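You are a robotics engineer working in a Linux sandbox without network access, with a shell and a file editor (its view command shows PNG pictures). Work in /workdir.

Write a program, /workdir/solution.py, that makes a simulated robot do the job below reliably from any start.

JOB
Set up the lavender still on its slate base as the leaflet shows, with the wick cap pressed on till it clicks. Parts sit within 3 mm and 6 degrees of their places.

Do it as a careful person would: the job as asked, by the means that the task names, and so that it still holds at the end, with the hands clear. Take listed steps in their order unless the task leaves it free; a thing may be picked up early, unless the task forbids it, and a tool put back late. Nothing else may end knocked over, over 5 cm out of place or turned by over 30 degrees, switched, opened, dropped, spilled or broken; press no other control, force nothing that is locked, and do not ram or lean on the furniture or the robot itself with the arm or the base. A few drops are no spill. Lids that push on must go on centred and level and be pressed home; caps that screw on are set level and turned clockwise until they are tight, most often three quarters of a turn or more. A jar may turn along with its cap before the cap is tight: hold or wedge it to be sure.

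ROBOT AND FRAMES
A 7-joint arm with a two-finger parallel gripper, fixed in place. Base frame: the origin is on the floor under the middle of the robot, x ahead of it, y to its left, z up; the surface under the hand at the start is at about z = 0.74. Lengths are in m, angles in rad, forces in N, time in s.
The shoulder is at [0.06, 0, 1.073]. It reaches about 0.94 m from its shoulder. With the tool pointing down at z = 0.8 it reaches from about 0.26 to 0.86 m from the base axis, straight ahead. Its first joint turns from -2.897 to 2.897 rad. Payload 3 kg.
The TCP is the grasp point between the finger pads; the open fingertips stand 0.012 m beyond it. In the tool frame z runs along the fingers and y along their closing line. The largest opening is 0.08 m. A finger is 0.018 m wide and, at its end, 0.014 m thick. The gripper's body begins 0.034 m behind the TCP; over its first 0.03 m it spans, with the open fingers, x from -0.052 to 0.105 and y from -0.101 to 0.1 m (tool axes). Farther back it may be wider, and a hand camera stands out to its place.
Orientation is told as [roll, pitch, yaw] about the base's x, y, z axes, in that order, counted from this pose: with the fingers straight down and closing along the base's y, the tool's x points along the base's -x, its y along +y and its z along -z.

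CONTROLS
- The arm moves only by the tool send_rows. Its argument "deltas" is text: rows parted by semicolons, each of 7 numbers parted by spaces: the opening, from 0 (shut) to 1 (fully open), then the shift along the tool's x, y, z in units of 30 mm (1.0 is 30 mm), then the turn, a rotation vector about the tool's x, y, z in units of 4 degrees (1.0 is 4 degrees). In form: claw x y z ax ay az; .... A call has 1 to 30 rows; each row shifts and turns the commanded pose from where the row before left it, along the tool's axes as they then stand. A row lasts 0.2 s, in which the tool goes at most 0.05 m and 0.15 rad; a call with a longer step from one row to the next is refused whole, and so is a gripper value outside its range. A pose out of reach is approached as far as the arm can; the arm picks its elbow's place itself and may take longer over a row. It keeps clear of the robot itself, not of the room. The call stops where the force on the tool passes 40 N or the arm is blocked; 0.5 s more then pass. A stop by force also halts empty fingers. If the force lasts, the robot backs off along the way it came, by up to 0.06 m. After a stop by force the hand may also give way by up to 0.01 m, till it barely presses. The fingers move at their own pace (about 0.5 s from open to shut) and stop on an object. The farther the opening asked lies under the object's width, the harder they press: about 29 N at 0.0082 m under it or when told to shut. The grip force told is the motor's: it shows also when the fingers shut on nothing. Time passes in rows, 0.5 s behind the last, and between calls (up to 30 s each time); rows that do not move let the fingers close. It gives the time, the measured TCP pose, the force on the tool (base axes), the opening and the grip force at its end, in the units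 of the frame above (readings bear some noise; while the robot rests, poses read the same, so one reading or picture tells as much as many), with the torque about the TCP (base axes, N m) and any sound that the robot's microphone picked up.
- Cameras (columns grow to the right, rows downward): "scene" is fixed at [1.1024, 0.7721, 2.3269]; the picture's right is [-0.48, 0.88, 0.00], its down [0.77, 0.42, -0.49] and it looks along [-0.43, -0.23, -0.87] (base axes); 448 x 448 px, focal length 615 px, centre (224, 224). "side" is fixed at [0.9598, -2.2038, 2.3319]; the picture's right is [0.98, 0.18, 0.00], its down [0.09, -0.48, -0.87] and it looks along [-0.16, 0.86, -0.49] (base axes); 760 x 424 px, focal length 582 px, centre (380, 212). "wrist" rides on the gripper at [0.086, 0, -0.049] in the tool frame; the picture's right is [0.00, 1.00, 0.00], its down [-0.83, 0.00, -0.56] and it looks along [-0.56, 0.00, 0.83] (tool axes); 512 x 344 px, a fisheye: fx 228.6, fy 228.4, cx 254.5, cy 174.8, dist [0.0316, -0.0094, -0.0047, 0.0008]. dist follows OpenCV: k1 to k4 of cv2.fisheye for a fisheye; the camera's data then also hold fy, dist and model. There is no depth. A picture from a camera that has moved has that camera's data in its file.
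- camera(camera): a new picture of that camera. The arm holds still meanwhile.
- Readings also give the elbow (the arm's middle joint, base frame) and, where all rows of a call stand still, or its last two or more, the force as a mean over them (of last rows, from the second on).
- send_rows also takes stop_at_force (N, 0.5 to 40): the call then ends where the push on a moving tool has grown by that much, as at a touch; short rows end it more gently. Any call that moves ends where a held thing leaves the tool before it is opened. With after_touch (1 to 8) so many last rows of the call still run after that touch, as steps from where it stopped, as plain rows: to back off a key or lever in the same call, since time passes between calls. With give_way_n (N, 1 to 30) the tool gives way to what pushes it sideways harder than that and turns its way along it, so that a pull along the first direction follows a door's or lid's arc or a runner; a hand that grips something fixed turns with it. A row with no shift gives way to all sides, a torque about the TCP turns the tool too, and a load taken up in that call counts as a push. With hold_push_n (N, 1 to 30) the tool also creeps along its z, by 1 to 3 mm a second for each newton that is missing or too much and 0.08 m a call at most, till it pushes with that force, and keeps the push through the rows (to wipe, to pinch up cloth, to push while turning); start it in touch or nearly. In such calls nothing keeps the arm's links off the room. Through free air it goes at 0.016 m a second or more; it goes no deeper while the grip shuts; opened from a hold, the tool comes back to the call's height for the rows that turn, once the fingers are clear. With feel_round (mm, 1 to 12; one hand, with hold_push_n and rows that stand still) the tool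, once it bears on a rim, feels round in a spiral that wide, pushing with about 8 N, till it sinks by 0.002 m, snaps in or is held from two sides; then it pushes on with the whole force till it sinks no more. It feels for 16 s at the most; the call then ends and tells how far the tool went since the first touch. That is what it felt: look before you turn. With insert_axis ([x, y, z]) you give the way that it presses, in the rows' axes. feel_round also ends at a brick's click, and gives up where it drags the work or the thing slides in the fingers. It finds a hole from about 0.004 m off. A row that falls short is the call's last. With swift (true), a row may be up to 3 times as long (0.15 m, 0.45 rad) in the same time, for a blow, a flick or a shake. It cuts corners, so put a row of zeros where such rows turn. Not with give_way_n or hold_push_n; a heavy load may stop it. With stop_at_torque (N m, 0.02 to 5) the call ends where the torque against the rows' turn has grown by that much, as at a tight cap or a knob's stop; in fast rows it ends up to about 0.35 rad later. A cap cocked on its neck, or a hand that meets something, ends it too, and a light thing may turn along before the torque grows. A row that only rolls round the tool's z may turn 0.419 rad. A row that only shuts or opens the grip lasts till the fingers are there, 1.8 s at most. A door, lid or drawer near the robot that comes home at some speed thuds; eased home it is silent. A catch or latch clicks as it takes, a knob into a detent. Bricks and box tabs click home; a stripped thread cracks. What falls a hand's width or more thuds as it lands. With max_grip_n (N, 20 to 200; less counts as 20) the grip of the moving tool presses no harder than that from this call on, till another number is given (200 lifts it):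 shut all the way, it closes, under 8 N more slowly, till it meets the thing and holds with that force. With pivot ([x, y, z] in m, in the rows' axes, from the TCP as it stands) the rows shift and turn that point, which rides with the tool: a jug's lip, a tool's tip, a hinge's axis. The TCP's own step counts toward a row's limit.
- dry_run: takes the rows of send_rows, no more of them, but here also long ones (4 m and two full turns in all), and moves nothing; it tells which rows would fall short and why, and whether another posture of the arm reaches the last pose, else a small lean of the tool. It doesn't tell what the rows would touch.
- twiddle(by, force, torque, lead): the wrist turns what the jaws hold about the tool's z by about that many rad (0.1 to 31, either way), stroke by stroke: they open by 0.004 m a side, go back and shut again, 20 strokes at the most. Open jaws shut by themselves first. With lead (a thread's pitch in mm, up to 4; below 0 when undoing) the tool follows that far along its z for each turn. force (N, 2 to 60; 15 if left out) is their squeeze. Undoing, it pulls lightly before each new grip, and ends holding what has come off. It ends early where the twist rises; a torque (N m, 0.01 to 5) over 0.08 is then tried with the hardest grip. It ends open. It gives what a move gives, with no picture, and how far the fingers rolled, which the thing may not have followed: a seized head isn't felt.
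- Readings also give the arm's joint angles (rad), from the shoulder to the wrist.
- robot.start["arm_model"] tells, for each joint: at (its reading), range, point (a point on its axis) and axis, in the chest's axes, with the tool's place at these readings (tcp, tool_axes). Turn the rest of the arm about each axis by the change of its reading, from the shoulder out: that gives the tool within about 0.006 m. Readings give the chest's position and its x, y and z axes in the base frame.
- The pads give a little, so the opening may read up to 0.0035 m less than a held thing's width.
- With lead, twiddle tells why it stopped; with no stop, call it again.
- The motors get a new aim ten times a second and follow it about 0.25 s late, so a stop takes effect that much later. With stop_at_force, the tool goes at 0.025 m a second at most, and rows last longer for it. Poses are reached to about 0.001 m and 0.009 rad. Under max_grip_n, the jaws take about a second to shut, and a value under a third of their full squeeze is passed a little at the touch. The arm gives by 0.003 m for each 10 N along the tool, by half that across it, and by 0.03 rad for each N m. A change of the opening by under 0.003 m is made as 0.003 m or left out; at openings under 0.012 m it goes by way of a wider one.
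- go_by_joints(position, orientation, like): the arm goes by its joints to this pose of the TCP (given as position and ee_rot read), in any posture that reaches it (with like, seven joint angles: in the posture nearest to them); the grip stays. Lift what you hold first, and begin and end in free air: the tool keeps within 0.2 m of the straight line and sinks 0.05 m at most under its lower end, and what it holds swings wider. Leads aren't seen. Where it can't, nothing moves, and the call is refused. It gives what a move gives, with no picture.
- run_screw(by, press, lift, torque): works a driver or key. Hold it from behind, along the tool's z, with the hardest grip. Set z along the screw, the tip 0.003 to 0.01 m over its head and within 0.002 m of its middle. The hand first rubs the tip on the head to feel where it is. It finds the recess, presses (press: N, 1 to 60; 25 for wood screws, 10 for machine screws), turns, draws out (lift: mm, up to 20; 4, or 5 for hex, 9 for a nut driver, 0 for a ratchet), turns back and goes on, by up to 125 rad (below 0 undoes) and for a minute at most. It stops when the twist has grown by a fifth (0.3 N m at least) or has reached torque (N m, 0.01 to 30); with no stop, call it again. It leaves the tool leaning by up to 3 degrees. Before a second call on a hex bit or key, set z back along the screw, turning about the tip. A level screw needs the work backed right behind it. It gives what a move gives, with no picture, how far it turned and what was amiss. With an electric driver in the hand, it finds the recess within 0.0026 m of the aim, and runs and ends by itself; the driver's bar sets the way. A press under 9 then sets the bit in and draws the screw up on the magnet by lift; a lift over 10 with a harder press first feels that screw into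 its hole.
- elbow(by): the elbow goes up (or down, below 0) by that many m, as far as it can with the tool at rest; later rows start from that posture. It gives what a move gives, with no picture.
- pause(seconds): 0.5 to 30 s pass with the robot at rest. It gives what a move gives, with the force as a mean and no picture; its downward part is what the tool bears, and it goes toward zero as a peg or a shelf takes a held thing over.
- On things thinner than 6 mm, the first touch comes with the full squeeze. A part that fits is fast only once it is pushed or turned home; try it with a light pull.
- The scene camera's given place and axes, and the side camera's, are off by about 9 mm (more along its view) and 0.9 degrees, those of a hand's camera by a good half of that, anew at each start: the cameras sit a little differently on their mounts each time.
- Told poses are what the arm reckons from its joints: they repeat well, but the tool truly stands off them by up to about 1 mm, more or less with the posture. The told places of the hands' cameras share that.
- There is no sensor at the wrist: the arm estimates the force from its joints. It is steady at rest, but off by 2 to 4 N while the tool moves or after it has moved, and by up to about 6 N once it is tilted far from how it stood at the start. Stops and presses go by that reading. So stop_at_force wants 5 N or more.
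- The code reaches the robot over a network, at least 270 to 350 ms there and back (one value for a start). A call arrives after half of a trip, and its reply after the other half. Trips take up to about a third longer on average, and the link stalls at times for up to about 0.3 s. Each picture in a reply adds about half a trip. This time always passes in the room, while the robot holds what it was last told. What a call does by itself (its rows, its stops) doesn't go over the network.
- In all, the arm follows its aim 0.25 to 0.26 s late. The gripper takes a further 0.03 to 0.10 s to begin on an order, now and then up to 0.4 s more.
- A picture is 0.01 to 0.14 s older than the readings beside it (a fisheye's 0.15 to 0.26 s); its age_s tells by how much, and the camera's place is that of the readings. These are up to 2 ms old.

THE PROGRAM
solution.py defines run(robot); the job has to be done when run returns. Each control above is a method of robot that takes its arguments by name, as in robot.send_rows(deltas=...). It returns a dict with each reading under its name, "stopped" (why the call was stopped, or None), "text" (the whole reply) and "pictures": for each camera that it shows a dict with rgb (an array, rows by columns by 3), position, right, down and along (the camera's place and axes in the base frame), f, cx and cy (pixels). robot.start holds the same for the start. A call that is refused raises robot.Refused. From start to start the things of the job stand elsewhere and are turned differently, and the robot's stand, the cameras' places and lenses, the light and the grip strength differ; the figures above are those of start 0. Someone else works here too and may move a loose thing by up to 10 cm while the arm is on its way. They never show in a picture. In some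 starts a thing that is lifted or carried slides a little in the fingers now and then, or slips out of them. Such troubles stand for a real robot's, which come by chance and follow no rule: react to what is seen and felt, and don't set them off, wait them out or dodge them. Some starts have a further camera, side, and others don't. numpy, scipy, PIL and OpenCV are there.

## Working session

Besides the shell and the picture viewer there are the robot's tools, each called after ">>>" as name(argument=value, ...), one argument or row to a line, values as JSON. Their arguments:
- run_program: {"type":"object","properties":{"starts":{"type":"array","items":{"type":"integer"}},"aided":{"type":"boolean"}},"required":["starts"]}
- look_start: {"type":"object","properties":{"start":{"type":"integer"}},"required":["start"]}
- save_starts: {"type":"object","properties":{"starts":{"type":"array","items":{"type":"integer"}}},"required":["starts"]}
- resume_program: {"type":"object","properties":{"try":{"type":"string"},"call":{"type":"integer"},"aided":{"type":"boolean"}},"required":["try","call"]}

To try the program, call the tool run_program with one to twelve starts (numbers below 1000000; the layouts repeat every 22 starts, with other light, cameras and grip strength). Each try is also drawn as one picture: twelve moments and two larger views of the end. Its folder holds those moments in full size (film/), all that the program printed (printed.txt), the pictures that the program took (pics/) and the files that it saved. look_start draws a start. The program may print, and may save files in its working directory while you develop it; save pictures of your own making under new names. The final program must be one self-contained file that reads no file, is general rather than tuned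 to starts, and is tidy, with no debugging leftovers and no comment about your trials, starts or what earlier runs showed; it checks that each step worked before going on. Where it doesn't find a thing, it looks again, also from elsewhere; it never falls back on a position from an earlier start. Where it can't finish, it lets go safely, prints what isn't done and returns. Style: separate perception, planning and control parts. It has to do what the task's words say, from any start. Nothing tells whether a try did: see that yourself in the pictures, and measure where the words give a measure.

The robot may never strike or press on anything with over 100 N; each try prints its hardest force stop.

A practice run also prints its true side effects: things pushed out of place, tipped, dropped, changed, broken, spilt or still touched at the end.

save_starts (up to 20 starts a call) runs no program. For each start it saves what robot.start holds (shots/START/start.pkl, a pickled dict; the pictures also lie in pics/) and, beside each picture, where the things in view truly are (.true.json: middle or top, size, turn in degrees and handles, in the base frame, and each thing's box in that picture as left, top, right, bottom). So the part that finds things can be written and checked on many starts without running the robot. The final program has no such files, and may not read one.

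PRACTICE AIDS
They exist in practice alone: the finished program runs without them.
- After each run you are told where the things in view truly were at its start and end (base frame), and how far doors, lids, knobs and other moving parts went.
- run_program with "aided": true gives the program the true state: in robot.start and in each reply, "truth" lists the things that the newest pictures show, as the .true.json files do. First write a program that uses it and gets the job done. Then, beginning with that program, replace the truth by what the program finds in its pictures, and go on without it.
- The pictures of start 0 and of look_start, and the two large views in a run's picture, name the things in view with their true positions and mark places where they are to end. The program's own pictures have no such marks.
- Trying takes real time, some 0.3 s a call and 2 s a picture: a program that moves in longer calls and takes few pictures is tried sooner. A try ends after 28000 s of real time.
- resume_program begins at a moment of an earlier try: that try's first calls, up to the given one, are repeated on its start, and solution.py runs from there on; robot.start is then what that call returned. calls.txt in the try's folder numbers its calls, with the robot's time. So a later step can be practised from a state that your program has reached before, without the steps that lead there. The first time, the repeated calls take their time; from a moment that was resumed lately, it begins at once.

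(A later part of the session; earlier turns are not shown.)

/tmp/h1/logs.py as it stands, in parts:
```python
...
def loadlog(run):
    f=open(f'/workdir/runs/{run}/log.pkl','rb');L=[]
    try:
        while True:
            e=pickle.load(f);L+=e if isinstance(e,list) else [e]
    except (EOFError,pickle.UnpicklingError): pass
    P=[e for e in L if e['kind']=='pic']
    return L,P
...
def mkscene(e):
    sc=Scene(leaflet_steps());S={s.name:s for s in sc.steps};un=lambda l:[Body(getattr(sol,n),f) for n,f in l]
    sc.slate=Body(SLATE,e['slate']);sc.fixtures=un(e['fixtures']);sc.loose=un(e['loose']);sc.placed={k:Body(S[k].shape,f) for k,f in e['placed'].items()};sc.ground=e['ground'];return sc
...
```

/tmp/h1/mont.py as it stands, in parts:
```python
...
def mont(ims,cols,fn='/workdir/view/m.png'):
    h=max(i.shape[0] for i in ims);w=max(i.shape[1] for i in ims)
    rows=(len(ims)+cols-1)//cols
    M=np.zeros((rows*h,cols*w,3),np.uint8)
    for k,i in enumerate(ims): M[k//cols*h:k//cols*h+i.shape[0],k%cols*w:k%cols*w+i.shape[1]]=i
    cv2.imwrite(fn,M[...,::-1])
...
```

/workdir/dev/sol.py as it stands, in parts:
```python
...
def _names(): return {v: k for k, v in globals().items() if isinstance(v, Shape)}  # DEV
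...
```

>>> run_program(
  starts=[48,49,50,51,52,53,54,55],
  aided=true,
)

```text
start 48: the program ran to its end; ended at 934 s after 444 calls; force stops 0; side effects: none; picture: runs/026_start48/film.png
truly, at the start (base frame, m): slate base middle [0.448, 0.445, 0.751], turned -37.0 degrees; iron leg middle [0.148, 0.549, 0.785], turned -51.0 degrees; iron leg middle [0.173, 0.518, 0.785], turned -51.0 degrees; iron leg middle [0.198, 0.486, 0.785], turned -51.0 degrees; iron leg middle [0.183, 0.576, 0.785], turned -51.0 degrees; iron leg middle [0.208, 0.545, 0.785], turned -51.0 degrees; iron leg middle [0.233, 0.514, 0.785], turned -51.0 degrees; trivet ring middle [0.283, 0.632, 0.747], turned -49.0 degrees; trivet ring middle [0.043, 0.708, 0.747], turned 42.0 degrees; spirit burner middle [0.136, 0.654, 0.755], turned 5.0 degrees; small beaker middle [0.554, 0.584, 0.761], turned -33.0 degrees; copper boiler middle [0.626, 0.286, 0.777], turned -45.0 degrees; copper column middle [0.499, 0.196, 0.766], turned 156.0 degrees; lavender cartridge middle [0.363, 0.336, 0.753], turned -71.0 degrees; onion head middle [0.688, 0.457, 0.77], turned 37.0 degrees; cooling bucket middle [0.685, 0.094, 0.775], turned 82.0 degrees
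truly, at the end (base frame, m): slate base middle [0.448, 0.445, 0.751], turned -37.0 degrees; iron leg middle [0.526, 0.357, 0.783], turned -89.0 degrees; trivet ring middle [0.392, 0.492, 0.815], turned -36.0 degrees; trivet ring middle [0.509, 0.405, 0.815], turned -37.0 degrees; small beaker middle [0.506, 0.402, 0.779], turned -46.0 degrees; copper boiler middle [0.391, 0.488, 0.851], turned -19.0 degrees; copper column middle [0.391, 0.487, 0.905], turned -168.0 degrees; lavender cartridge middle [0.39, 0.49, 0.906], turned -22.0 degrees; onion head middle [0.391, 0.488, 0.952], turned 60.0 degrees; cooling bucket middle [0.506, 0.403, 0.849], turned 119.0 degrees; cooling coil middle [0.507, 0.401, 0.869], turned -35.0 degrees; swan neck pipe middle [0.448, 0.444, 0.953], turned -37.0 degrees
At the drop ring: a part isn't where it was.
The still is set up.

start 49: the program ran to its end; ended at 1654 s after 695 calls; force stops 0; side effects: none; picture: runs/026_start49/film.png
truly, at the start (base frame, m): slate base middle [0.527, 0.532, 0.751], turned -51.0 degrees; iron leg middle [0.168, 0.579, 0.785], turned -31.0 degrees; iron leg middle [0.203, 0.559, 0.785], turned -31.0 degrees; iron leg middle [0.237, 0.538, 0.785], turned -31.0 degrees; iron leg middle [0.191, 0.617, 0.785], turned -31.0 degrees; iron leg middle [0.225, 0.596, 0.785], turned -31.0 degrees; iron leg middle [0.26, 0.576, 0.785], turned -31.0 degrees; trivet ring middle [0.301, 0.706, 0.747], turned -53.0 degrees; trivet ring middle [0.164, 0.84, 0.747], turned 114.0 degrees; spirit burner middle [0.372, 0.5, 0.755], turned -166.0 degrees; small beaker middle [0.592, 0.672, 0.761], turned 62.0 degrees; copper boiler middle [0.768, 0.427, 0.777], turned -109.0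 degrees; copper column middle [0.457, 0.404, 0.766], turned -124.0 degrees; lavender cartridge middle [0.497, 0.297, 0.753], turned 46.0 degrees; onion head middle [0.647, 0.326, 0.77], turned 37.0 degrees; cooling bucket middle [0.69, 0.111, 0.775], turned 145.0 degrees
truly, at the end (base frame, m): slate base middle [0.527, 0.532, 0.751], turned -51.0 degrees; iron leg middle [0.519, 0.618, 0.783], turned -58.0 degrees; iron leg middle [0.489, 0.54, 0.783], turned -58.0 degrees; iron leg middle [0.437, 0.606, 0.783], turned -46.0 degrees; iron leg middle [0.609, 0.506, 0.783], turned -70.0 degrees; iron leg middle [0.528, 0.493, 0.783], turned -59.0 degrees; iron leg middle [0.581, 0.428, 0.783], turned -58.0 degrees; trivet ring middle [0.485, 0.591, 0.815], turned -51.0 degrees; trivet ring middle [0.57, 0.476, 0.815], turned 70.0 degrees; spirit burner middle [0.482, 0.589, 0.773], turned -169.0 degrees; small beaker middle [0.574, 0.475, 0.779], turned 0.0 degrees; copper boiler middle [0.482, 0.589, 0.851], turned -88.0 degrees; copper column middle [0.481, 0.589, 0.905], turned -114.0 degrees; lavender cartridge middle [0.482, 0.587, 0.906], turned 65.0 degrees; onion head middle [0.683, 0.409, 0.764], turned -74.0 degrees; cooling bucket middle [0.573, 0.474, 0.849], turned -178.0 degrees
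At the coil: the coil may sit badly.
At the head: a part slipped out of the fingers.
At the head: there is no way to take the head.
At the head: there is no way to take the head.
At the head: there is no way to take the head.
At the head: there is no way to take the head.
At the head: there is no way to take the head.
At the coil: the coil may sit badly.
At the head: there is no way to take the head.
At the head: there is no way to take the head.
At the head: there is no way to take the head.
At the head: there is no way to take the head.
At the head: there is no way to take the head.
At the head: there is no way to take the head.
Stopped: the head has been tried often enough.
Not done: head, pipe.

start 50: the program ran to its end; ended at 889 s after 426 calls; force stops 0; side effects: none; picture: runs/026_start50/film.png
truly, at the start (base frame, m): slate base middle [0.469, 0.501, 0.751], turned -48.0 degrees; iron leg middle [0.141, 0.58, 0.785], turned -59.0 degrees; iron leg middle [0.161, 0.546, 0.785], turned -59.0 degrees; iron leg middle [0.182, 0.512, 0.785], turned -59.0 degrees; iron leg middle [0.178, 0.603, 0.785], turned -59.0 degrees; iron leg middle [0.199, 0.569, 0.785], turned -59.0 degrees; iron leg middle [0.22, 0.534, 0.785], turned -59.0 degrees; trivet ring middle [0.265, 0.671, 0.747], turned -47.0 degrees; trivet ring middle [0.039, 0.756, 0.747], turned 45.0 degrees; spirit burner middle [0.233, 0.45, 0.755], turned -125.0 degrees; small beaker middle [0.286, 0.489, 0.761], turned 162.0 degrees; copper boiler middle [0.642, 0.297, 0.777], turned 75.0 degrees; copper column middle [0.396, 0.378, 0.766], turned 114.0 degrees; lavender cartridge middle [0.412, 0.27, 0.753], turned -108.0 degrees; onion head middle [0.54, 0.19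, 0.77], turned 132.0 degrees; cooling bucket middle [0.609, 0.096, 0.775], turned -161.0 degrees
truly, at the end (base frame, m): slate base middle [0.469, 0.501, 0.751], turned -48.0 degrees; iron leg middle [0.527, 0.399, 0.783], turned -94.0 degrees; iron leg middle [0.43, 0.508, 0.783], turned -71.0 degrees; trivet ring middle [0.423, 0.557, 0.815], turned -48.0 degrees; trivet ring middle [0.52, 0.449, 0.815], turned -48.0 degrees; spirit burner middle [0.421, 0.555, 0.773], turned -150.0 degrees; small beaker middle [0.518, 0.447, 0.779], turned 137.0 degrees; copper boiler middle [0.419, 0.555, 0.851], turned 99.0 degrees; copper column middle [0.42, 0.554, 0.905], turned 126.0 degrees; lavender cartridge middle [0.42, 0.552, 0.906], turned -83.0 degrees; onion head middle [0.42, 0.554, 0.952], turned 172.0 degrees; cooling bucket middle [0.516, 0.447, 0.849], turned -126.0 degrees; cooling coil middle [0.518, 0.447, 0.869], turned -48.0 degrees; swan neck pipe middle [0.468, 0.501, 0.953], turned -47.0 degrees; wick cap middle [0.421, 0.555, 0.793], turned 98.0 degrees
The still is set up.

start 51: the program ran to its end; ended at 913 s after 447 calls; force stops 1, the hardest at 40 N; side effects: none; picture: runs/026_start51/film.png
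truly, at the start (base frame, m): slate base middle [0.432, 0.409, 0.751], turned -48.0 degrees; iron leg middle [0.105, 0.544, 0.785], turned -57.0 degrees; iron leg middle [0.127, 0.51, 0.785], turned -57.0 degrees; iron leg middle [0.148, 0.477, 0.785], turned -57.0 degrees; iron leg middle [0.142, 0.568, 0.785], turned -57.0 degrees; iron leg middle [0.164, 0.534, 0.785], turned -57.0 degrees; iron leg middle [0.185, 0.5, 0.785], turned -57.0 degrees; trivet ring middle [0.235, 0.631, 0.747], turned -52.0 degrees; trivet ring middle [0.106, 0.744, 0.747], turned -155.0 degrees; spirit burner middle [0.346, 0.335, 0.755], turned -51.0 degrees; small beaker middle [0.281, 0.313, 0.761], turned -147.0 degrees; copper boiler middle [0.632, 0.24, 0.777], turned -42.0 degrees; copper column middle [0.488, 0.172, 0.766], turned 72.0 degrees; lavender cartridge middle [0.417, 0.248, 0.753], turned -109.0 degrees; onion head middle [0.615, 0.45, 0.77], turned -54.0 degrees; cooling bucket middle [0.576, 0.103, 0.775], turned 38.0 degrees
truly, at the end (base frame, m): slate base middle [0.432, 0.409, 0.751], turned -48.0 degrees; iron leg middle [0.492, 0.309, 0.783], turned -105.0 degrees; iron leg middle [0.516, 0.388, 0.783], turned -66.0 degrees; trivet ring middle [0.386, 0.465, 0.815], turned -48.0 degrees; trivet ring middle [0.478, 0.357, 0.815], turned 73.0 degrees; spirit burner middle [0.384, 0.463, 0.773], turned -39.0 degrees; small beaker middle [0.481, 0.355, 0.779], turned -158.0 degrees; copper boiler middle [0.383, 0.463, 0.851], turned -6.0 degrees; copper column middle [0.384, 0.462, 0.905], turned 109.0 degrees; lavender cartridge middle [0.384, 0.462, 0.906], turned -77.0 degrees; onion head middle [0.384, 0.463, 0.952], turned -41.0 degrees; cooling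 bucket middle [0.481, 0.355, 0.849], turned 62.0 degrees; cooling coil middle [0.483, 0.356, 0.869], turned -48.0 degrees; swan neck pipe middle [0.433, 0.409, 0.953], turned -48.0 degrees; wick cap middle [0.384, 0.463, 0.793], turned 21.0 degrees
At the leg 4: a part slipped out of the fingers.
The still is set up.

start 52: the program ran to its end; ended at 1023 s after 481 calls; force stops 0; side effects: none; picture: runs/026_start52/film.png
truly, at the start (base frame, m): slate base middle [0.444, 0.536, 0.751], turned 68.0 degrees; iron leg middle [0.032, 0.516, 0.785], turned -42.0 degrees; iron leg middle [0.061, 0.489, 0.785], turned -42.0 degrees; iron leg middle [0.031, 0.575, 0.785], turned -42.0 degrees; iron leg middle [0.061, 0.549, 0.785], turned -42.0 degrees; iron leg middle [0.091, 0.522, 0.785], turned -42.0 degrees; trivet ring middle [0.164, 0.608, 0.747], turned -147.0 degrees; trivet ring middle [-0.017, 0.776, 0.747], turned 5.0 degrees; spirit burner middle [0.164, 0.423, 0.755], turned -115.0 degrees; small beaker middle [0.256, 0.346, 0.761], turned 138.0 degrees; copper boiler middle [0.564, 0.269, 0.777], turned 91.0 degrees; copper column middle [0.321, 0.22, 0.766], turned -55.0 degrees; lavender cartridge middle [0.333, 0.313, 0.753], turned -125.0 degrees; onion head middle [0.429, 0.181, 0.77], turned 130.0 degrees; cooling bucket middle [0.621, 0.009, 0.775], turned 106.0 degrees; cooling coil middle [0.688, 0.182, 0.783], turned -155.0 degrees
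truly, at the end (base frame, m): slate base middle [0.444, 0.536, 0.751], turned 68.0 degrees; iron leg middle [0.455, 0.498, 0.783], turned -100.0 degrees; trivet ring middle [0.417, 0.465, 0.815], turned -172.0 degrees; trivet ring middle [0.474, 0.605, 0.815], turned -52.0 degrees; spirit burner middle [0.416, 0.469, 0.773], turned -144.0 degrees; small beaker middle [0.471, 0.602, 0.779], turned 133.0 degrees; copper boiler middle [0.416, 0.469, 0.851], turned 111.0 degrees; copper column middle [0.417, 0.469, 0.905], turned -35.0 degrees; lavender cartridge middle [0.417, 0.469, 0.906], turned -128.0 degrees; onion head middle [0.418, 0.469, 0.952], turned 168.0 degrees; cooling bucket middle [0.471, 0.603, 0.849], turned 163.0 degrees; cooling coil middle [0.471, 0.604, 0.869], turned 68.0 degrees; swan neck pipe middle [0.445, 0.536, 0.953], turned 68.0 degrees
At the leg 3: a part slipped out of the fingers.
At the coil: a part slipped out of the fingers.
The still is set up.

start 53: the program ran to its end; ended at 1084 s after 507 calls; force stops 0; side effects: none; picture: runs/026_start53/film.png
truly, at the start (base frame, m): slate base middle [0.436, 0.577, 0.751], turned -43.0 degrees; iron leg middle [0.089, 0.66, 0.785], turned -52.0 degrees; iron leg middle [0.113, 0.629, 0.785], turned -52.0 degrees; iron leg middle [0.138, 0.597, 0.785], turned -52.0 degrees; iron leg middle [0.123, 0.687, 0.785], turned -52.0 degrees; iron leg middle [0.148, 0.656, 0.785], turned -52.0 degrees; iron leg middle [0.173, 0.624, 0.785], turned -52.0 degrees; trivet ring middle [0.496, 0.74, 0.747], turned 41.0 degrees; trivet ring middle [0.202, 0.761, 0.747], turned 151.0 degrees; spirit burner middle [0.227, 0.508, 0.755], turned -38.0 degrees; small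 beaker middle [0.255, 0.597, 0.761], turned -131.0 degrees; copper boiler middle [0.595, 0.39, 0.777], turned -51.0 degrees; copper column middle [0.361, 0.417, 0.766], turned 90.0 degrees; lavender cartridge middle [0.587, 0.6, 0.753], turned 43.0 degrees; onion head middle [0.452, 0.322, 0.77], turned -23.0 degrees; cooling bucket middle [0.745, 0.213, 0.775], turned 49.0 degrees
truly, at the end (base frame, m): slate base middle [0.436, 0.577, 0.751], turned -43.0 degrees; trivet ring middle [0.491, 0.53, 0.815], turned -43.0 degrees; trivet ring middle [0.384, 0.624, 0.815], turned -164.0 degrees; spirit burner middle [0.383, 0.627, 0.773], turned -58.0 degrees; copper boiler middle [0.383, 0.627, 0.851], turned -23.0 degrees; copper column middle [0.383, 0.627, 0.905], turned 107.0 degrees; lavender cartridge middle [0.383, 0.627, 0.906], turned -44.0 degrees; onion head middle [0.383, 0.626, 0.952], turned -5.0 degrees; cooling bucket middle [0.49, 0.527, 0.849], turned 80.0 degrees; cooling coil middle [0.488, 0.526, 0.869], turned -44.0 degrees; swan neck pipe middle [0.435, 0.575, 0.953], turned -44.0 degrees; wick cap middle [0.383, 0.627, 0.793], turned 160.0 degrees
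At the bucket: a part slipped out of the fingers.
The still is set up.

start 54: the program ran to its end; ended at 1919 s after 641 calls; force stops 0; side effects: none; picture: runs/026_start54/film.png
truly, at the start (base frame, m): slate base middle [0.595, 0.53, 0.751], turned -122.0 degrees; iron leg middle [0.189, 0.542, 0.785], turned -47.0 degrees; iron leg middle [0.216, 0.513, 0.785], turned -47.0 degrees; iron leg middle [0.243, 0.484, 0.785], turned -47.0 degrees; iron leg middle [0.221, 0.572, 0.785], turned -47.0 degrees; iron leg middle [0.248, 0.543, 0.785], turned -47.0 degrees; iron leg middle [0.276, 0.514, 0.785], turned -47.0 degrees; trivet ring middle [0.316, 0.627, 0.747], turned -49.0 degrees; trivet ring middle [0.08, 0.657, 0.747], turned -159.0 degrees; spirit burner middle [0.366, 0.425, 0.755], turned -124.0 degrees; small beaker middle [0.459, 0.329, 0.761], turned -153.0 degrees; copper boiler middle [0.708, 0.309, 0.777], turned -30.0 degrees; copper column middle [0.535, 0.238, 0.766], turned -106.0 degrees; lavender cartridge middle [0.416, 0.256, 0.753], turned 131.0 degrees; onion head middle [0.6, 0.165, 0.77], turned -145.0 degrees; cooling bucket middle [0.7, 0.069, 0.775], turned 45.0 degrees
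truly, at the end (base frame, m): slate base middle [0.595, 0.53, 0.751], turned -122.0 degrees; iron leg middle [0.558, 0.517, 0.783], turned -85.0 degrees; iron leg middle [0.513, 0.447, 0.783], turned -74.0 degrees; iron leg middle [0.635, 0.64, 0.783], turned 178.0 degrees; iron leg middle [0.59, 0.569, 0.783], turned -85.0 degrees; iron leg middle [0.596, 0.444, 0.783], turned -85.0 degrees; iron leg middle [0.673, 0.566, 0.783], turned -158.0 degrees; trivet ring middle [0.559, 0.468, 0.815], turned -122.0 degrees; trivet ring middle [0.631, 0.59, 0.815], turned 118.0 degrees; spirit burner middle [0.633, 0.592, 0.773], turned 131.0 degrees; small beaker middle [0.556, 0.469, 0.779], turned -156.0 degrees; copper boiler middle [0.633, 0.593, 0.851], turned -9.0 degrees; copper column middle [0.633, 0.592, 0.905], turned 131.0 degrees; lavender cartridge middle [0.757, 0.384, 0.762], turned -74.0 degrees; onion head middle [0.6, 0.165, 0.77], turned -145.0 degrees; cooling bucket middle [0.557, 0.468, 0.849], turned 78.0 degrees
At the burner: a part isn't where it was.
At the burner: a part slipped out of the fingers.
At the cartridge: a part slipped out of the fingers.
At the cartridge: there is no way to take the cartridge.
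At the cartridge: there is no way to take the cartridge.
At the cartridge: there is no way to take the cartridge.
At the cartridge: there is no way to take the cartridge.
At the cartridge: there is no way to take the cartridge.
At the cartridge: there is no way to take the cartridge.
At the cartridge: there is no way to take the cartridge.
At the cartridge: there is no way to take the cartridge.
At the cartridge: there is no way to take the cartridge.
At the cartridge: there is no way to take the cartridge.
At the cartridge: there is no way to take the cartridge.
Stopped: the cartridge has been tried often enough.
Not done: cartridge, head, pipe.

start 55: the program ran to its end; ended at 867 s after 428 calls; force stops 0; side effects: none; picture: runs/026_start55/film.png
truly, at the start (base frame, m): slate base middle [0.498, 0.599, 0.751], turned 29.0 degrees; iron leg middle [0.114, 0.617, 0.785], turned -49.0 degrees; iron leg middle [0.14, 0.586, 0.785], turned -49.0 degrees; iron leg middle [0.167, 0.556, 0.785], turned -49.0 degrees; iron leg middle [0.147, 0.646, 0.785], turned -49.0 degrees; iron leg middle [0.173, 0.615, 0.785], turned -49.0 degrees; iron leg middle [0.2, 0.585, 0.785], turned -49.0 degrees; trivet ring middle [0.248, 0.687, 0.747], turned -40.0 degrees; trivet ring middle [0.089, 0.766, 0.747], turned 153.0 degrees; spirit burner middle [0.248, 0.438, 0.755], turned -120.0 degrees; small beaker middle [0.623, 0.474, 0.761], turned -2.0 degrees; copper boiler middle [0.553, 0.293, 0.777], turned -58.0 degrees; copper column middle [0.342, 0.416, 0.766], turned -70.0 degrees; lavender cartridge middle [0.428, 0.327, 0.753], turned 8.0 degrees; onion head middle [0.498, 0.185, 0.77], turned 55.0 degrees; cooling bucket middle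 [0.622, 0.085, 0.775], turned -170.0 degrees
truly, at the end (base frame, m): slate base middle [0.498, 0.599, 0.751], turned 29.0 degrees; trivet ring middle [0.56, 0.637, 0.815], turned 29.0 degrees; trivet ring middle [0.433, 0.561, 0.815], turned 149.0 degrees; copper boiler middle [0.434, 0.564, 0.851], turned -30.0 degrees; copper column middle [0.435, 0.564, 0.905], turned -65.0 degrees; onion head middle [0.435, 0.564, 0.952], turned 82.0 degrees; cooling bucket middle [0.562, 0.634, 0.849], turned -166.0 degrees; cooling coil middle [0.562, 0.635, 0.869], turned 30.0 degrees; swan neck pipe middle [0.498, 0.6, 0.953], turned 29.0 degrees
The still is set up.
```

```bash
cd /workdir/dev; python score.py 026; for s in 49 54; do echo == $s; grep -v "^   " ../runs/026_start$s/log.txt | grep -n "slipped" ; done; grep -v "^   " ../runs/026_start49/log.txt | sed -n '/look \[head\]/,$p' | cut -c1-230 | head -40
```

```text
026_start48 18 max xy 1.9 
026_start49 15 max xy 269.8 head:xy269.8,z-188.0,t122,y0
026_start50 18 max xy 2.9 cartridge:xy2.9,z0.8,t0,y0
026_start51 18 max xy 2.6 coil:xy2.6,z0.0,t0,y0
026_start52 18 max xy 1.2 
026_start53 18 max xy 2.2 pipe:xy2.2,z0.7,t0,y-1
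026_start54 15 max xy 427.8 cartridge:xy241.5,z-143.2,t90,y0 head:xy427.8,z-182.0,t0,y0
026_start55 15 max xy 1.0 
== 49
195:trouble [head] what=a part slipped out of the fingers tool=[647.0, 326.4, 968.7]/[105.7, -145.7, -0.0]
== 54
31:trouble [burner] what=a part slipped out of the fingers tool=[328.4, 424.5, 821.4]/[123.5, -113.8, 17.4]
222:trouble [cartridge] what=a part slipped out of the fingers tool=[460.8, 306.7, 988.0]/[-174.2, 24.8, 24.8]
look [head] body=[647.4, 327.0, 740.6]/[0.0, 0.0, 0.0] was=[647.7, 326.2, 740.6]/[0.0, 0.0, 0.0] quality=0.834 grip=[0.0, 0.0, 60.0]/[0.0, 180.0, 0.0] cost=0.0172 to=head
shut [head] held=[-0.4, -0.7, 59.8]/[0.1, 179.8, -0.0] shown=0.721
trouble [head] what=a part slipped out of the fingers tool=[647.0, 326.4, 968.7]/[105.7, -145.7, -0.0]
before placed 16 missing ['head'] 
slate2 [head] slate=[526.6, 532.0, 740.6]/[0.0, 0.0, -51.0] was=[527.2, 532.2, 740.6]/[0.0, 0.0, -50.9] most=0.878
inspect [head] name=coil seated_shown=0.613 free_shown=0.676 off=0.798 part=[1.2, -2.1, -0.1]/[-0.1, -0.1, 1.7]
doubt [head] shape=LEAFLET body=[915.6, 414.2, 740.0]/[0.0, 0.0, -50.2] quality=0.495
stray [head] shape=HEAD body=[664.2, 392.8, 780.7]/[-42.0, 116.2, 23.3] quality=0.839 close=0 middle=[647.0, 326.4, 968.7]
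scene placed 16 missing ['head'] 
slate2 [head] slate=[526.7, 531.7, 740.6]/[0.0, 0.0, -51.0] was=[527.2, 532.2, 740.6]/[0.0, 0.0, -50.9] most=0.758
inspect [head] name=coil seated_shown=0.544 free_shown=0.567 off=0.83 part=[1.3, -2.2, -0.1]/[-0.1, -0.0, 1.8]
stray [head] shape=HEAD body=[664.5, 391.7, 780.7]/[-45.2, 115.3, 25.0] quality=0.873 close=0.873 middle=[683.7, 409.0, 764.8]
scene placed 16 missing [] HEAD[0.683, 0.409, 0.765]t122
state placed 16 missing [] HEAD[0.683, 0.409, 0.765]t122
round at call 421
trouble [head] what=there is no way to take the head tool=[683.9, 409.2, 958.1]/[175.6, 38.8, 0.2]
before placed 16 missing ['head'] 
slate2 [head] slate=[526.9, 531.7, 740.6]/[0.0, 0.0, -51.1] was=[527.2, 532.2, 740.6]/[0.0, 0.0, -50.9] most=0.749
inspect [head] name=coil seated_shown=0.55 free_shown=0.544 off=0.818 part=[1.5, -2.0, -0.1]/[-0.1, -0.1, 1.8]
stray [head] shape=HEAD body=[664.7, 391.6, 780.7]/[-45.1, 115.3, 25.0] quality=0.861 close=0.861 middle=[683.1, 409.0, 764.8]
scene placed 16 missing [] HEAD[0.683, 0.409, 0.765]t122
state placed 16 missing [] HEAD[0.683, 0.409, 0.765]t122
round at call 437
trouble [head] what=there is no way to take the head tool=[683.1, 408.3, 957.3]/[175.5, 39.2, 0.1]
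before placed 16 missing ['head'] 
slate2 [head] slate=[526.7, 531.6, 740.6]/[0.0, 0.0, -51.0] was=[527.2, 532.2, 740.6]/[0.0, 0.0, -50.9] most=0.857
inspect [head] name=coil seated_shown=0.582 free_shown=0.573 off=0.981 part=[1.8, -2.4, -0.2]/[-0.1, -0.0, 1.8]
stray [head] shape=HEAD body=[664.6, 391.7, 780.7]/[-44.8, 115.4, 24.9] quality=0.853 close=0.853 middle=[683.4, 408.9, 764.8]
scene placed 16 missing [] HEAD[0.683, 0.409, 0.765]t122
state placed 16 missing [] HEAD[0.683, 0.409, 0.765]t122
round at call 453
trouble [head] what=there is no way to take the head tool=[683.8, 408.7, 957.7]/[175.4, 39.4, 0.3]
before placed 16 missing ['head'] 
slate2 [head] slate=[526.8, 531.8, 740.6]/[0.0, 0.0, -51.0] was=[527.2, 532.2, 740.6]/[0.0, 0.0, -50.9] most=0.675
inspect [head] name=coil seated_shown=0.571 free_shown=0.573 off=1.02 part=[1.7, -2.6, -0.1]/[-0.1, 0.0, 2.7]
inspect [head] name=bucket seated_shown=0.899 free_shown=0.878 off=0.768 part=[1.0, -2.0, 0.2]/[0.0, 0.0, -1.3]
doubt [head] shape=COIL body=[572.0, 472.9, 826.5]/[-0.1, 0.0, -48.3] quality=0.483
stray [head] shape=HEAD body=[664.8, 391.6, 780.7]/[-45.5, 115.2, 25.2] quality=0.85 close=0.85 middle=[683.4, 408.9, 764.8]
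scene placed 15 missing [] HEAD[0.683, 0.409, 0.765]t122
state placed 15 missing [] HEAD[0.683, 0.409, 0.765]t122
```

```bash
cd /workdir/dev; grep -v "^   " ../runs/026_start54/log.txt | sed -n '/look \[cartridge\]/,$p' | cut -c1-230 | head -24; cat src/b1_shapes.py
```

```text
look [cartridge] body=[416.8, 254.9, 740.3]/[0.0, 0.0, 0.0] was=[416.9, 255.0, 740.3]/[0.0, 0.0, 0.0] quality=0.65 grip=[0.0, 0.0, 26.3]/[0.0, 164.0, 0.0] cost=2.75 to=cartridge
shut [cartridge] held=[7.5, -0.3, 25.2]/[-0.5, -163.5, 0.2] shown=0.665
trouble [cartridge] what=a part slipped out of the fingers tool=[460.8, 306.7, 988.0]/[-174.2, 24.8, 24.8]
before placed 15 missing ['cartridge'] 
slate2 [cartridge] slate=[596.3, 529.1, 740.3]/[-0.0, -0.0, -122.6] was=[595.3, 529.4, 740.3]/[-0.0, -0.0, -122.7] most=1.25
stray [cartridge] shape=CARTRIDGE body=[546.5, 393.8, 780.3]/[25.1, 87.4, -25.1] quality=0.249 close=0 middle=[460.8, 306.7, 988.0]
scene placed 15 missing ['cartridge'] 
slate2 [cartridge] slate=[595.7, 529.4, 740.3]/[-0.0, -0.0, -122.6] was=[595.3, 529.4, 740.3]/[-0.0, -0.0, -122.7] most=0.548
inspect [cartridge] name=coil seated_shown=0.512 free_shown=0.554 off=0.103 part=[0.2, 0.1, -0.1]/[-0.1, -0.1, 0.6]
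stray [cartridge] shape=CARTRIDGE body=[770.0, 386.5, 762.3]/[117.9, 18.1, -117.9] quality=0.527 close=0.24 middle=[556.8, 387.4, 780.3]
scene placed 15 missing ['cartridge'] 
slate2 [cartridge] slate=[595.5, 530.3, 740.3]/[-0.0, -0.0, -122.7] was=[595.3, 529.4, 740.3]/[-0.0, -0.0, -122.7] most=0.973
stray [cartridge] shape=CARTRIDGE body=[770.4, 386.7, 762.3]/[119.1, 16.0, -119.1] quality=0.608 close=0.608 middle=[758.3, 382.8, 762.3]
scene placed 15 missing [] CARTRIDGE[0.759, 0.383, 0.762]t90
state placed 15 missing [] CARTRIDGE[0.759, 0.383, 0.762]t90
round at call 505
trouble [cartridge] what=there is no way to take the cartridge tool=[758.1, 382.9, 899.8]/[-177.1, -31.5, -0.2]
before placed 15 missing ['cartridge'] 
slate2 [cartridge] slate=[595.6, 530.3, 740.3]/[-0.0, -0.0, -122.7] was=[595.3, 529.4, 740.3]/[-0.0, -0.0, -122.7] most=0.977
stray [cartridge] shape=CARTRIDGE body=[770.4, 386.7, 762.3]/[118.9, 16.4, -118.9] quality=0.609 close=0.609 middle=[758.6, 383.5, 762.3]
scene placed 15 missing [] CARTRIDGE[0.759, 0.383, 0.762]t90
state placed 15 missing [] CARTRIDGE[0.759, 0.383, 0.762]t90
round at call 518
trouble [cartridge] what=there is no way to take the cartridge tool=[758.8, 383.0, 899.0]/[176.9, 32.1, -0.1]

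# ======================================================================================
# Models of the things (tables in mm, from the middle of each thing's foot)
# ======================================================================================

SPACING = 2.5 * MM


def steps_between(first, last, spacing=SPACING):
    first, last = np.asarray(first, float), np.asarray(last, float)
    return np.linspace(first, last, int(np.linalg.norm(last - first) / spacing) + 2)


class Lathe:
    """A solid of revolution about an upright axis, from its (radius, height) corners."""

    CELL = 0.25 * MM

    def __init__(self, colour, corners, at=(0, 0)):
        self.colour = colour
        self.origin = np.array([*at, 0]) * MM
        self.corners = corners = np.array(corners, float) * MM
        count = max(24, int(2 * np.pi * corners[:, 0].max() / SPACING))
        outward = heading(np.linspace(0, 2 * np.pi, count + 1))
        sides = unit(np.roll(corners, -1, 0) - corners)
        faces = sides[:, ::-1] * [1, -1]
        sharp = np.sum(sides * np.roll(sides, 1, 0), 1) < np.cos(0.6)
        blended = unit(faces + np.roll(faces, 1, 0))

        def swept(section):
            return section[:, None, :1] * outward + section[:, None, 1:] * UP

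        self.patches, self.creases = [], []
        for this, following in enumerate(np.roll(range(len(corners)), -1)):
            if corners[this, 0] + corners[following, 0] == 0:
                continue
            section = steps_between(corners[this], corners[following])
            ends = [faces[this] if sharp[k] else blended[k] for k in (this, following)]
            normals = unit(np.linspace(*ends, len(section)))
            self.patches.append((self.origin + swept(section), swept(normals)))
            if sharp[this] and corners[this, 0] > 0:
                circle = self.origin + swept(section[:1])[0, 1:]
                self.creases.append((circle, np.cross(UP, outward[1:])))
        self.low = corners.min(0) - 2 * MM
        filled = np.zeros(((corners.max(0) + 2 * MM - self.low) / self.CELL).astype(int), np.uint8)
        polygon = np.where(corners[:, :1] == 0, corners - [2 * MM, 0], corners)
        cv2.fillPoly(filled, [np.rint((polygon - self.low)[:, ::-1] / self.CELL).astype(int)], 1)
        self.core = ndimage.distance_transform_edt(filled) * self.CELL > 0.7 * MM

    def holds(self, points):
        local = points - self.origin
        section = np.stack([np.hypot(local[:, 0], local[:, 1]), local[:, 2]], 1)
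        index = np.rint((section - self.low) / self.CELL).astype(int)
        return self.core[tuple(np.clip(index, 0, np.array(self.core.shape) - 1).T)]


class Tube:
    """A round bar along a path."""

    def __init__(self, colour, path, radius):
        self.colour, self.radius = colour, radius * MM
        path = np.array(path, float) * MM
        reach = np.r_[0, np.cumsum(np.linalg.norm(np.diff(path, axis=0), axis=1))]

        def resampled(spacing):
            marks = steps_between(0, reach[-1], spacing)
            return np.stack([np.interp(marks, reach, axis) for axis in path.T], 1)

        spine = resampled(SPACING)
        along = unit(np.gradient(spine, axis=0))
        least_used = np.eye(3)[np.abs(along).max(0).argmin()]
        first = unit(np.cross(along, least_used))
        angles = np.linspace(0, 2 * np.pi, 21)[:, None]
        normals = (first[:, None] * np.cos(angles)
                   + np.cross(along, first)[:, None] * np.sin(angles))
        points = spine[:, None] + self.radius * normals
        self.patches = [(points, normals)]
        self.creases = [(points[k, 1:], np.cross(along[k], normals[k, 1:])) for k in (0, -1)]
        self.spine = cKDTree(resampled(MM))
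        self.low = path.min(0) - self.radius - 3 * MM
        empty = np.ones(self.cells(path.max(0) + self.radius + 3 * MM), bool)
        empty[tuple(self.cells(self.spine.data).T)] = False
        self.close = ndimage.distance_transform_edt(empty) < radius + 1.3

    def cells(self, points):
        return ((points - self.low) / MM).astype(int)

    def holds(self, points):
        held = self.close[tuple(np.clip(self.cells(points), 0, np.array(self.close.shape) - 1).T)]
        distance, index = self.spine.query(points[held])
        held[held] = (distance < self.radius - 0.45 * MM) & (index > 0) & (index < self.spine.n - 1)
        return held


class Block:
    """A box between two corners, leaning back about the x axis by `lean`."""

    def __init__(self, colour, low, high, lean=0.0, spacing=2 * SPACING):
        self.colour = colour
        self.low, self.high = np.array(low) * MM, np.array(high) * MM
        self.axes = Rotation.from_euler("x", lean).as_matrix()
        points = grid(*(steps_between(*ends, spacing) for ends in zip(self.low, self.high)))
        points = points @ self.axes
        self.patches, self.creases = [], []
        for axis, direction in enumerate(self.axes):
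            for end, sign in ((0, -1), (-1, 1)):
                face = np.take(points, end, axis)
                self.patches.append((face, np.broadcast_to(sign * direction, face.shape)))
            for first, second in itertools.product((0, -1), repeat=2):
                line = np.moveaxis(points, axis, 0)[:, first, second]
                self.creases.append((line, np.broadcast_to(direction, line.shape)))

    def holds(self, points):
        local = points @ self.axes.T
        return np.all((local > self.low + 0.45 * MM) & (local < self.high - 0.45 * MM), 1)


class Shape:
    """A rigid thing made of solids. It looks the same again after a turn by `period`
    about its upright axis (0: after any turn) and, if `reversible`, upside down."""

    def __init__(self, *solids, period=0.0, reversible=False):
        self.solids, self.period, self.reversible = solids, period, reversible
        points, normals, colours, links = [], [], [], []
        for solid in solids:
            for patch, facing in solid.patches:
                index = len(colours) + np.arange(patch[..., 0].size).reshape(patch.shape[:2])
                links += [np.stack([index[1:].ravel(), index[:-1].ravel()], 1),
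                          np.stack([index[:, 1:].ravel(), index[:, :-1].ravel()], 1)]
                points.append(patch.reshape(-1, 3))
                normals.append(facing.reshape(-1, 3))
                colours += [solid.colour] * index.size
        self.points, self.normals = np.concatenate(points), np.concatenate(normals)
        self.colours, self.links = np.array(colours), np.concatenate(links)
        creases = [crease for solid in solids for crease in solid.creases]
        self.crease_points, self.crease_lines = map(np.concatenate, zip(*creases))
        self.spacing = np.linalg.norm(np.diff(self.points[self.links], axis=1), axis=2).max()
        self.low, self.high = self.points.min(0), self.points.max(0)
        self.middle = (self.low + self.high) / 2 * UP
        self.radius = np.linalg.norm(self.points[:, :2], axis=1).max()
        self.extent = np.linalg.norm(self.points - self.middle, axis=1).max()
        self.sparse = thinned(self.points, max(self.radius / 16, 4 * MM))
        self.cloud = self.points[thinned(self.points, SPACING)]
        self.tree = cKDTree(self.cloud)
        self.hull = self.points[ConvexHull(self.points).vertices]

    @functools.cache
    def turns(self):
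        angles = np.arange(0, 6.28, self.period or np.radians(12))
        return np.array([spin(angle) for angle in angles])

    @functools.cache
    def symmetries(self):
        """The motions after which the thing is the same again."""
        flipped = turned(np.eye(4), (0, np.pi, 0), self.middle) @ self.turns()
        return np.concatenate([self.turns(), flipped][:1 + self.reversible])

    def resting(self, attitude):
        """The thing's frame when it is turned so and touches z = 0, its middle over the origin."""
        x, y, _ = apply(attitude, self.middle)
        return shifted(attitude, (-x, -y, -apply(attitude, self.hull)[:, 2].min()))

    @functools.cache
    def stable_tilts(self, roll=0.0):
        """The tilts at which the thing comes to rest, each with how far from it the thing
        still falls back."""
        tilts = np.radians(np.arange(181))
        hull = apply(spin(roll), self.hull - self.cloud.mean(0))
        heights = np.array([-apply(tip(tilt), hull)[:, 2].min() for tilt in tilts])
        peaks = tilts[heights == ndimage.maximum_filter1d(heights, 7, mode="mirror")]
        dips = tilts[heights == ndimage.minimum_filter1d(heights, 15, mode="mirror")]
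        dips = dips[dips < 2] if self.reversible else dips
        return [(tilt, np.abs(peaks - tilt).min()) for tilt in dips]

    @functools.cache
    def fallen_rests(self):
        """The thing's frames when it lies on z = 0 otherwise than on its foot. A round
        thing may also balance on its widest part."""
        rolls = (np.pi / 2, -np.pi / 2) if self.period else (0.0,)
        attitudes = [(tilt, roll) for roll in rolls
                     for tilt, _ in self.stable_tilts(roll) if tilt > 1]
        if not self.period and all(abs(tilt - np.pi / 2) > 0.1 for tilt, _ in attitudes):
            attitudes.append((np.pi / 2, 0.0))
        return [self.resting(tip(tilt) @ spin(roll)) for tilt, roll in attitudes]

    def blocks(self, starts, directions):
        """Which of these rays run through the thing."""
        with np.errstate(divide="ignore", invalid="ignore"):
            planes = (np.array([self.low, self.high])[:, None] - starts) / directions
        enter = np.maximum(planes.min(0).max(1), 0.5 * MM)
        length = np.maximum(np.nan_to_num(planes.max(0).min(1) - enter), 0)
        counts = np.ceil(length / (1.5 * MM)).astype(int)
        ray = np.repeat(np.arange(len(starts)), counts)
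        step = np.arange(len(ray)) - np.repeat(np.cumsum(counts) - counts, counts)
        samples = starts[ray] + (enter[ray] + step * 1.5 * MM)[:, None] * directions[ray]
        blocked = np.zeros(len(starts), bool)
        for solid in self.solids:
            blocked[ray[solid.holds(samples)]] = True
        return blocked

    def edges(self, eye):
        """Points of the creases and contours as seen from `eye`, hidden ones too, each
        with the direction across its edge."""
        facing = np.sum(self.normals * (eye - self.points), 1)
        first, second = self.links[facing[self.links[:, 0]] * facing[self.links[:, 1]] < 0].T
        share = (facing[first] / (facing[first] - facing[second]))[:, None]
        points = self.points[first] * (1 - share) + self.points[second] * share
        across = self.normals[first] * (1 - share) + self.normals[second] * share
        crease_across = np.cross(self.crease_lines, eye - self.crease_points)
        return (np.concatenate([points, self.crease_points]),
                unit(np.concatenate([across, crease_across])))


def thinned(points, cell):
    """Indices that keep one point in each cell of this size."""
    return np.unique(np.floor(points / cell).astype(int), axis=0, return_index=True)[1]


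class Body:
    """A shape at a pose."""

    def __init__(self, shape, frame):
        self.shape, self.frame = shape, frame
        self.middle = apply(frame, shape.middle)
        self.stands = tilt_of(frame) < 0.01

    def moved(self, change):
        """The body after a shift and a turn (base axes) about its middle."""
        return Body(self.shape, shifted(turned(self.frame, change[3:], self.middle), change[:3]))

    def blocks(self, starts, directions):
        back = inverse(self.frame)
        return self.shape.blocks(apply(back, starts), directions @ back[:3, :3].T)

    def cloud(self):
        return apply(self.frame, self.shape.cloud)

    def farthest_from(self, other):
        """How far, at the most and along any axis, a point of the body is from the other's."""
        hull = self.shape.hull
        return np.abs(apply(self.frame, hull) - apply(other.frame, hull)).max()

    def rolled(self, rotvec):
        """The body after a turn (base axes) about its bulk, resting as low as before."""
        body = Body(self.shape, turned(self.frame, rotvec, self.cloud().mean(0)))
        return Body(self.shape, raised(body.frame, self.footprint[0, 2] - body.footprint[0, 2]))

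    def lies_like(self, other):
        """Whether the two bodies rest on the same side."""
        return ((self.frame @ self.shape.symmetries())[:, 2, :3] @ other.frame[2, :3]).max() > 0.95

    def same_as(self, other):
        return (np.linalg.norm(self.middle - other.middle) < MM and self.lies_like(other)
                and abs(self.frame[:3, 2] @ other.frame[:3, 2] - 1) < 0.01)

    def runs_into(self, other):
        """Whether the two bodies would take up the same space."""
        shape = self.shape
        inner = (shape.points - 2.5 * MM * shape.normals)[shape.sparse]
        inner = apply(inverse(other.frame) @ self.frame, inner)
        return np.any([solid.holds(inner) for solid in other.shape.solids], 0).mean() > 0.04

    def footprint(self):
        """The corners of the body's outline as seen from above, at the level of its foot."""
        corners = apply(self.frame, self.shape.hull)
        corners[:, 2] = corners[:, 2].min()
        return corners[ConvexHull(corners[:, :2]).vertices]

    def covers(self, points):
        """Which points lie within the footprint."""
        sides = np.roll(self.footprint, -1, 0) - self.footprint
        return (np.cross(sides, points[:, None] - self.footprint)[..., 2] >= 0).all(1)

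    def probes(self):
        """Points on the lower part of the skin, most on what shows from above, and points
        just off it; each with the skin's colour."""
        shape, up = self.shape, self.frame[2, :3]
        points, normals = shape.points[shape.sparse], shape.normals[shape.sparse]
        exposed = ~shape.blocks(points + MM * normals, np.broadcast_to(up + 1e-6, points.shape))
        exposed &= apply(self.frame, points)[:, 2] < 0.12
        weights = np.cumsum((0.25 + (normals @ up).clip(-0.25)) * exposed)
        chosen = np.searchsorted(weights, np.linspace(0, weights[-1], 82)[1:-1])
        colours = shape.colours[shape.sparse][chosen]
        aside = points[chosen] + 10 * MM * normals[chosen]
        free = shape.tree.query(aside)[0] > 8 * MM
        return ((apply(self.frame, points[chosen]), colours),
                (apply(self.frame, aside[free]), colours[free]))


def disc(radius, low, high):
    return [(0, low), (radius, low), (radius, high), (0, high)]


def hoop(inner, outer, low, high):
    return [(inner, low), (outer, low), (outer, high), (inner, high)]


def cup(inner, outer, low, floor, high):
    return [(0, low), (outer, low), (outer, high), (inner, high), (inner, floor), (0, floor)]
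```

```bash
cd /workdir/dev; cat > s32.py <<'EOF'
from logs import *
ims=[]
for run,call in (('026_start49',421),('026_start54',505)):
    L,P=loadlog(run);n=0
    for i,e in enumerate(L):
        if e['kind']=='pic': n+=1
        if e['kind']=='more' and e['call']==call: break
    sc=mkscene(L[i-1]);b=[x for x in sc.loose if not x.stands][0]
    print(run,b.middle,b.frame[:3,2],[(sol._names()[x.shape],x.middle) for x in sc.fixtures+sc.loose])
    for p in P[n-4:n]:
        ims.append(np.asarray(p['picture']['rgb']))
mont(ims,4)
EOF
python s32.py; ls; cat h6.py
```

```text
026_start49 [0.68 0.41 0.76] [ 0.62  0.58 -0.53] [('LEAFLET', array([0.92, 0.41, 0.88])), ('STAND', array([0.45, 0.82, 0.79])), ('RACK', array([0.21, 0.58, 0.75])), ('PIPE', array([0.45, 0.82, 0.81])), ('HEAD', array([0.68, 0.41, 0.76]))]
026_start54 [0.76 0.38 0.76] [-0.96 -0.26  0.  ] [('LEAFLET', array([0.89, 0.29, 0.88])), ('STAND', array([0.4 , 0.78, 0.79])), ('RACK', array([0.23, 0.53, 0.75])), ('HEAD', array([0.6 , 0.16, 0.77])), ('PIPE', array([0.4 , 0.78, 0.81])), ('CARTRIDGE', array([0.76, 0.38, 0.76]))]
build.sh
cal0.py
cal1.py
e1.py
e2.py
e3.py
e4.py
ed.py
ed1.py
ed10.py
ed2.py
ed3.py
ed4.py
ed5.py
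ed6.py
ed7.py
ed8.py
ed9.py
f1.py
f10.py
f11.py
f2.py
f3.py
f4.py
f5.py
f6.py
f7.py
f8.py
f9.py
g1.py
g2.py
geo.py
h1.py
h2.py
h3.py
h4.py
h5.py
h6.py
i1.py
i2.py
i3.py
i4.py
i5.py
i6.py
i7.py
i8.py
i9.py
j1.py
j2.py
j3.py
j4.py
k1.py
k2.py
k3.py
k4.py
k5.py
k6.py
k7.py
k8.py
k9.py
leaf.py
lg.sh
lg2.sh
logs.py
m1.py
m2.py
m3.py
m4.py
mkresume.py
mont.py
mot.py
mounts007.pkl
n1.py
n2.py
n3.py
n4.py
n5.py
n6.py
n6b.py
n7.py
n8.py
n9.py
p1.py
p2.py
par.sh
prof.py
q1.py
q2.py
q3.py
q4.py
q5.py
q6.py
q7.py
q8.py
q9.py
r1.py
r2.py
r3.py
r4.py
r5.py
r6.py
r7.py
r8.py
s1.py
s10.py
s11.py
s12.py
s13.py
s14.py
s15.py
s16.py
s17.py
s18.py
s19.py
s2.py
s20.py
s21.py
s22.py
s23.py
s24.py
s25.py
s26.py
s27.py
s28.py
s29.py
s3.py
s30.py
s31.py
s32.py
s4.py
s5.py
s6.py
s7.py
s8.py
s9.py
score.py
slides.py
sol.py
solution_v3_standalone.py
src
src_v1
src_v2
src_v3
src_v4
src_v5
src_v6
src_v7
src_v8
st.py
t1.py
tools.py
x0.npy
x1.py
x2.py
x3.py
x4.py
x5.py
from logs import *
class R:
    def __init__(s,start): s.start=start
st=pickle.load(open('/workdir/shots/0/start.pkl','rb'))
lean=lambda t:np.degrees(np.arccos(min(-t[2,2],1)))
def mkjob(sc):
    job=Job(R(st));job.strategy.scene=job.station.scene=job.scene=job.fitter.scene=job.scout.scene=sc
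    if not sc.rack_holes: sc.rack_holes=[b.frame for b in sc.loose if b.shape is LEG and b.stands]
    return job
if __name__=='__main__':
  for run in sys.argv[1:]:
    sc=mkscene(pickle.load(open(f'/tmp/sc_{run}.pkl','rb')));job=mkjob(sc);out=[]
    for step in sc.steps:
        t0=time.time();tr=job.strategy.next_transfer(step);tool=tr.tool(tr.body);g=tr.grip
        if tr.step is None: out.append(f'{step.name} ASIDE');break
        pl=job.station.planner();ok=pl.route(job.hand.tool,g.backed_off(tool),g.opening) is not None
        sc.loose.remove(tr.body);pl=job.station.planner();load=Body(step.shape,inverse(g.tool))
        tgt=raised(tr.target,-step.drop)
        ok2=pl.route(raised(tool,0.06),raised(tgt@g.tool,step.depth+0.03),g.width,load) is not None
        if lean(tool)>1 or not(ok and ok2): out.append(f'{step.name} c{tr.cost:.1f} l{lean(tool):.0f} {"" if ok and ok2 else (ok,ok2)}')
        sc.placed[step.name]=Body(step.shape,inverse(sc.slate.frame)@tgt)
    print(run,out,flush=True)
```

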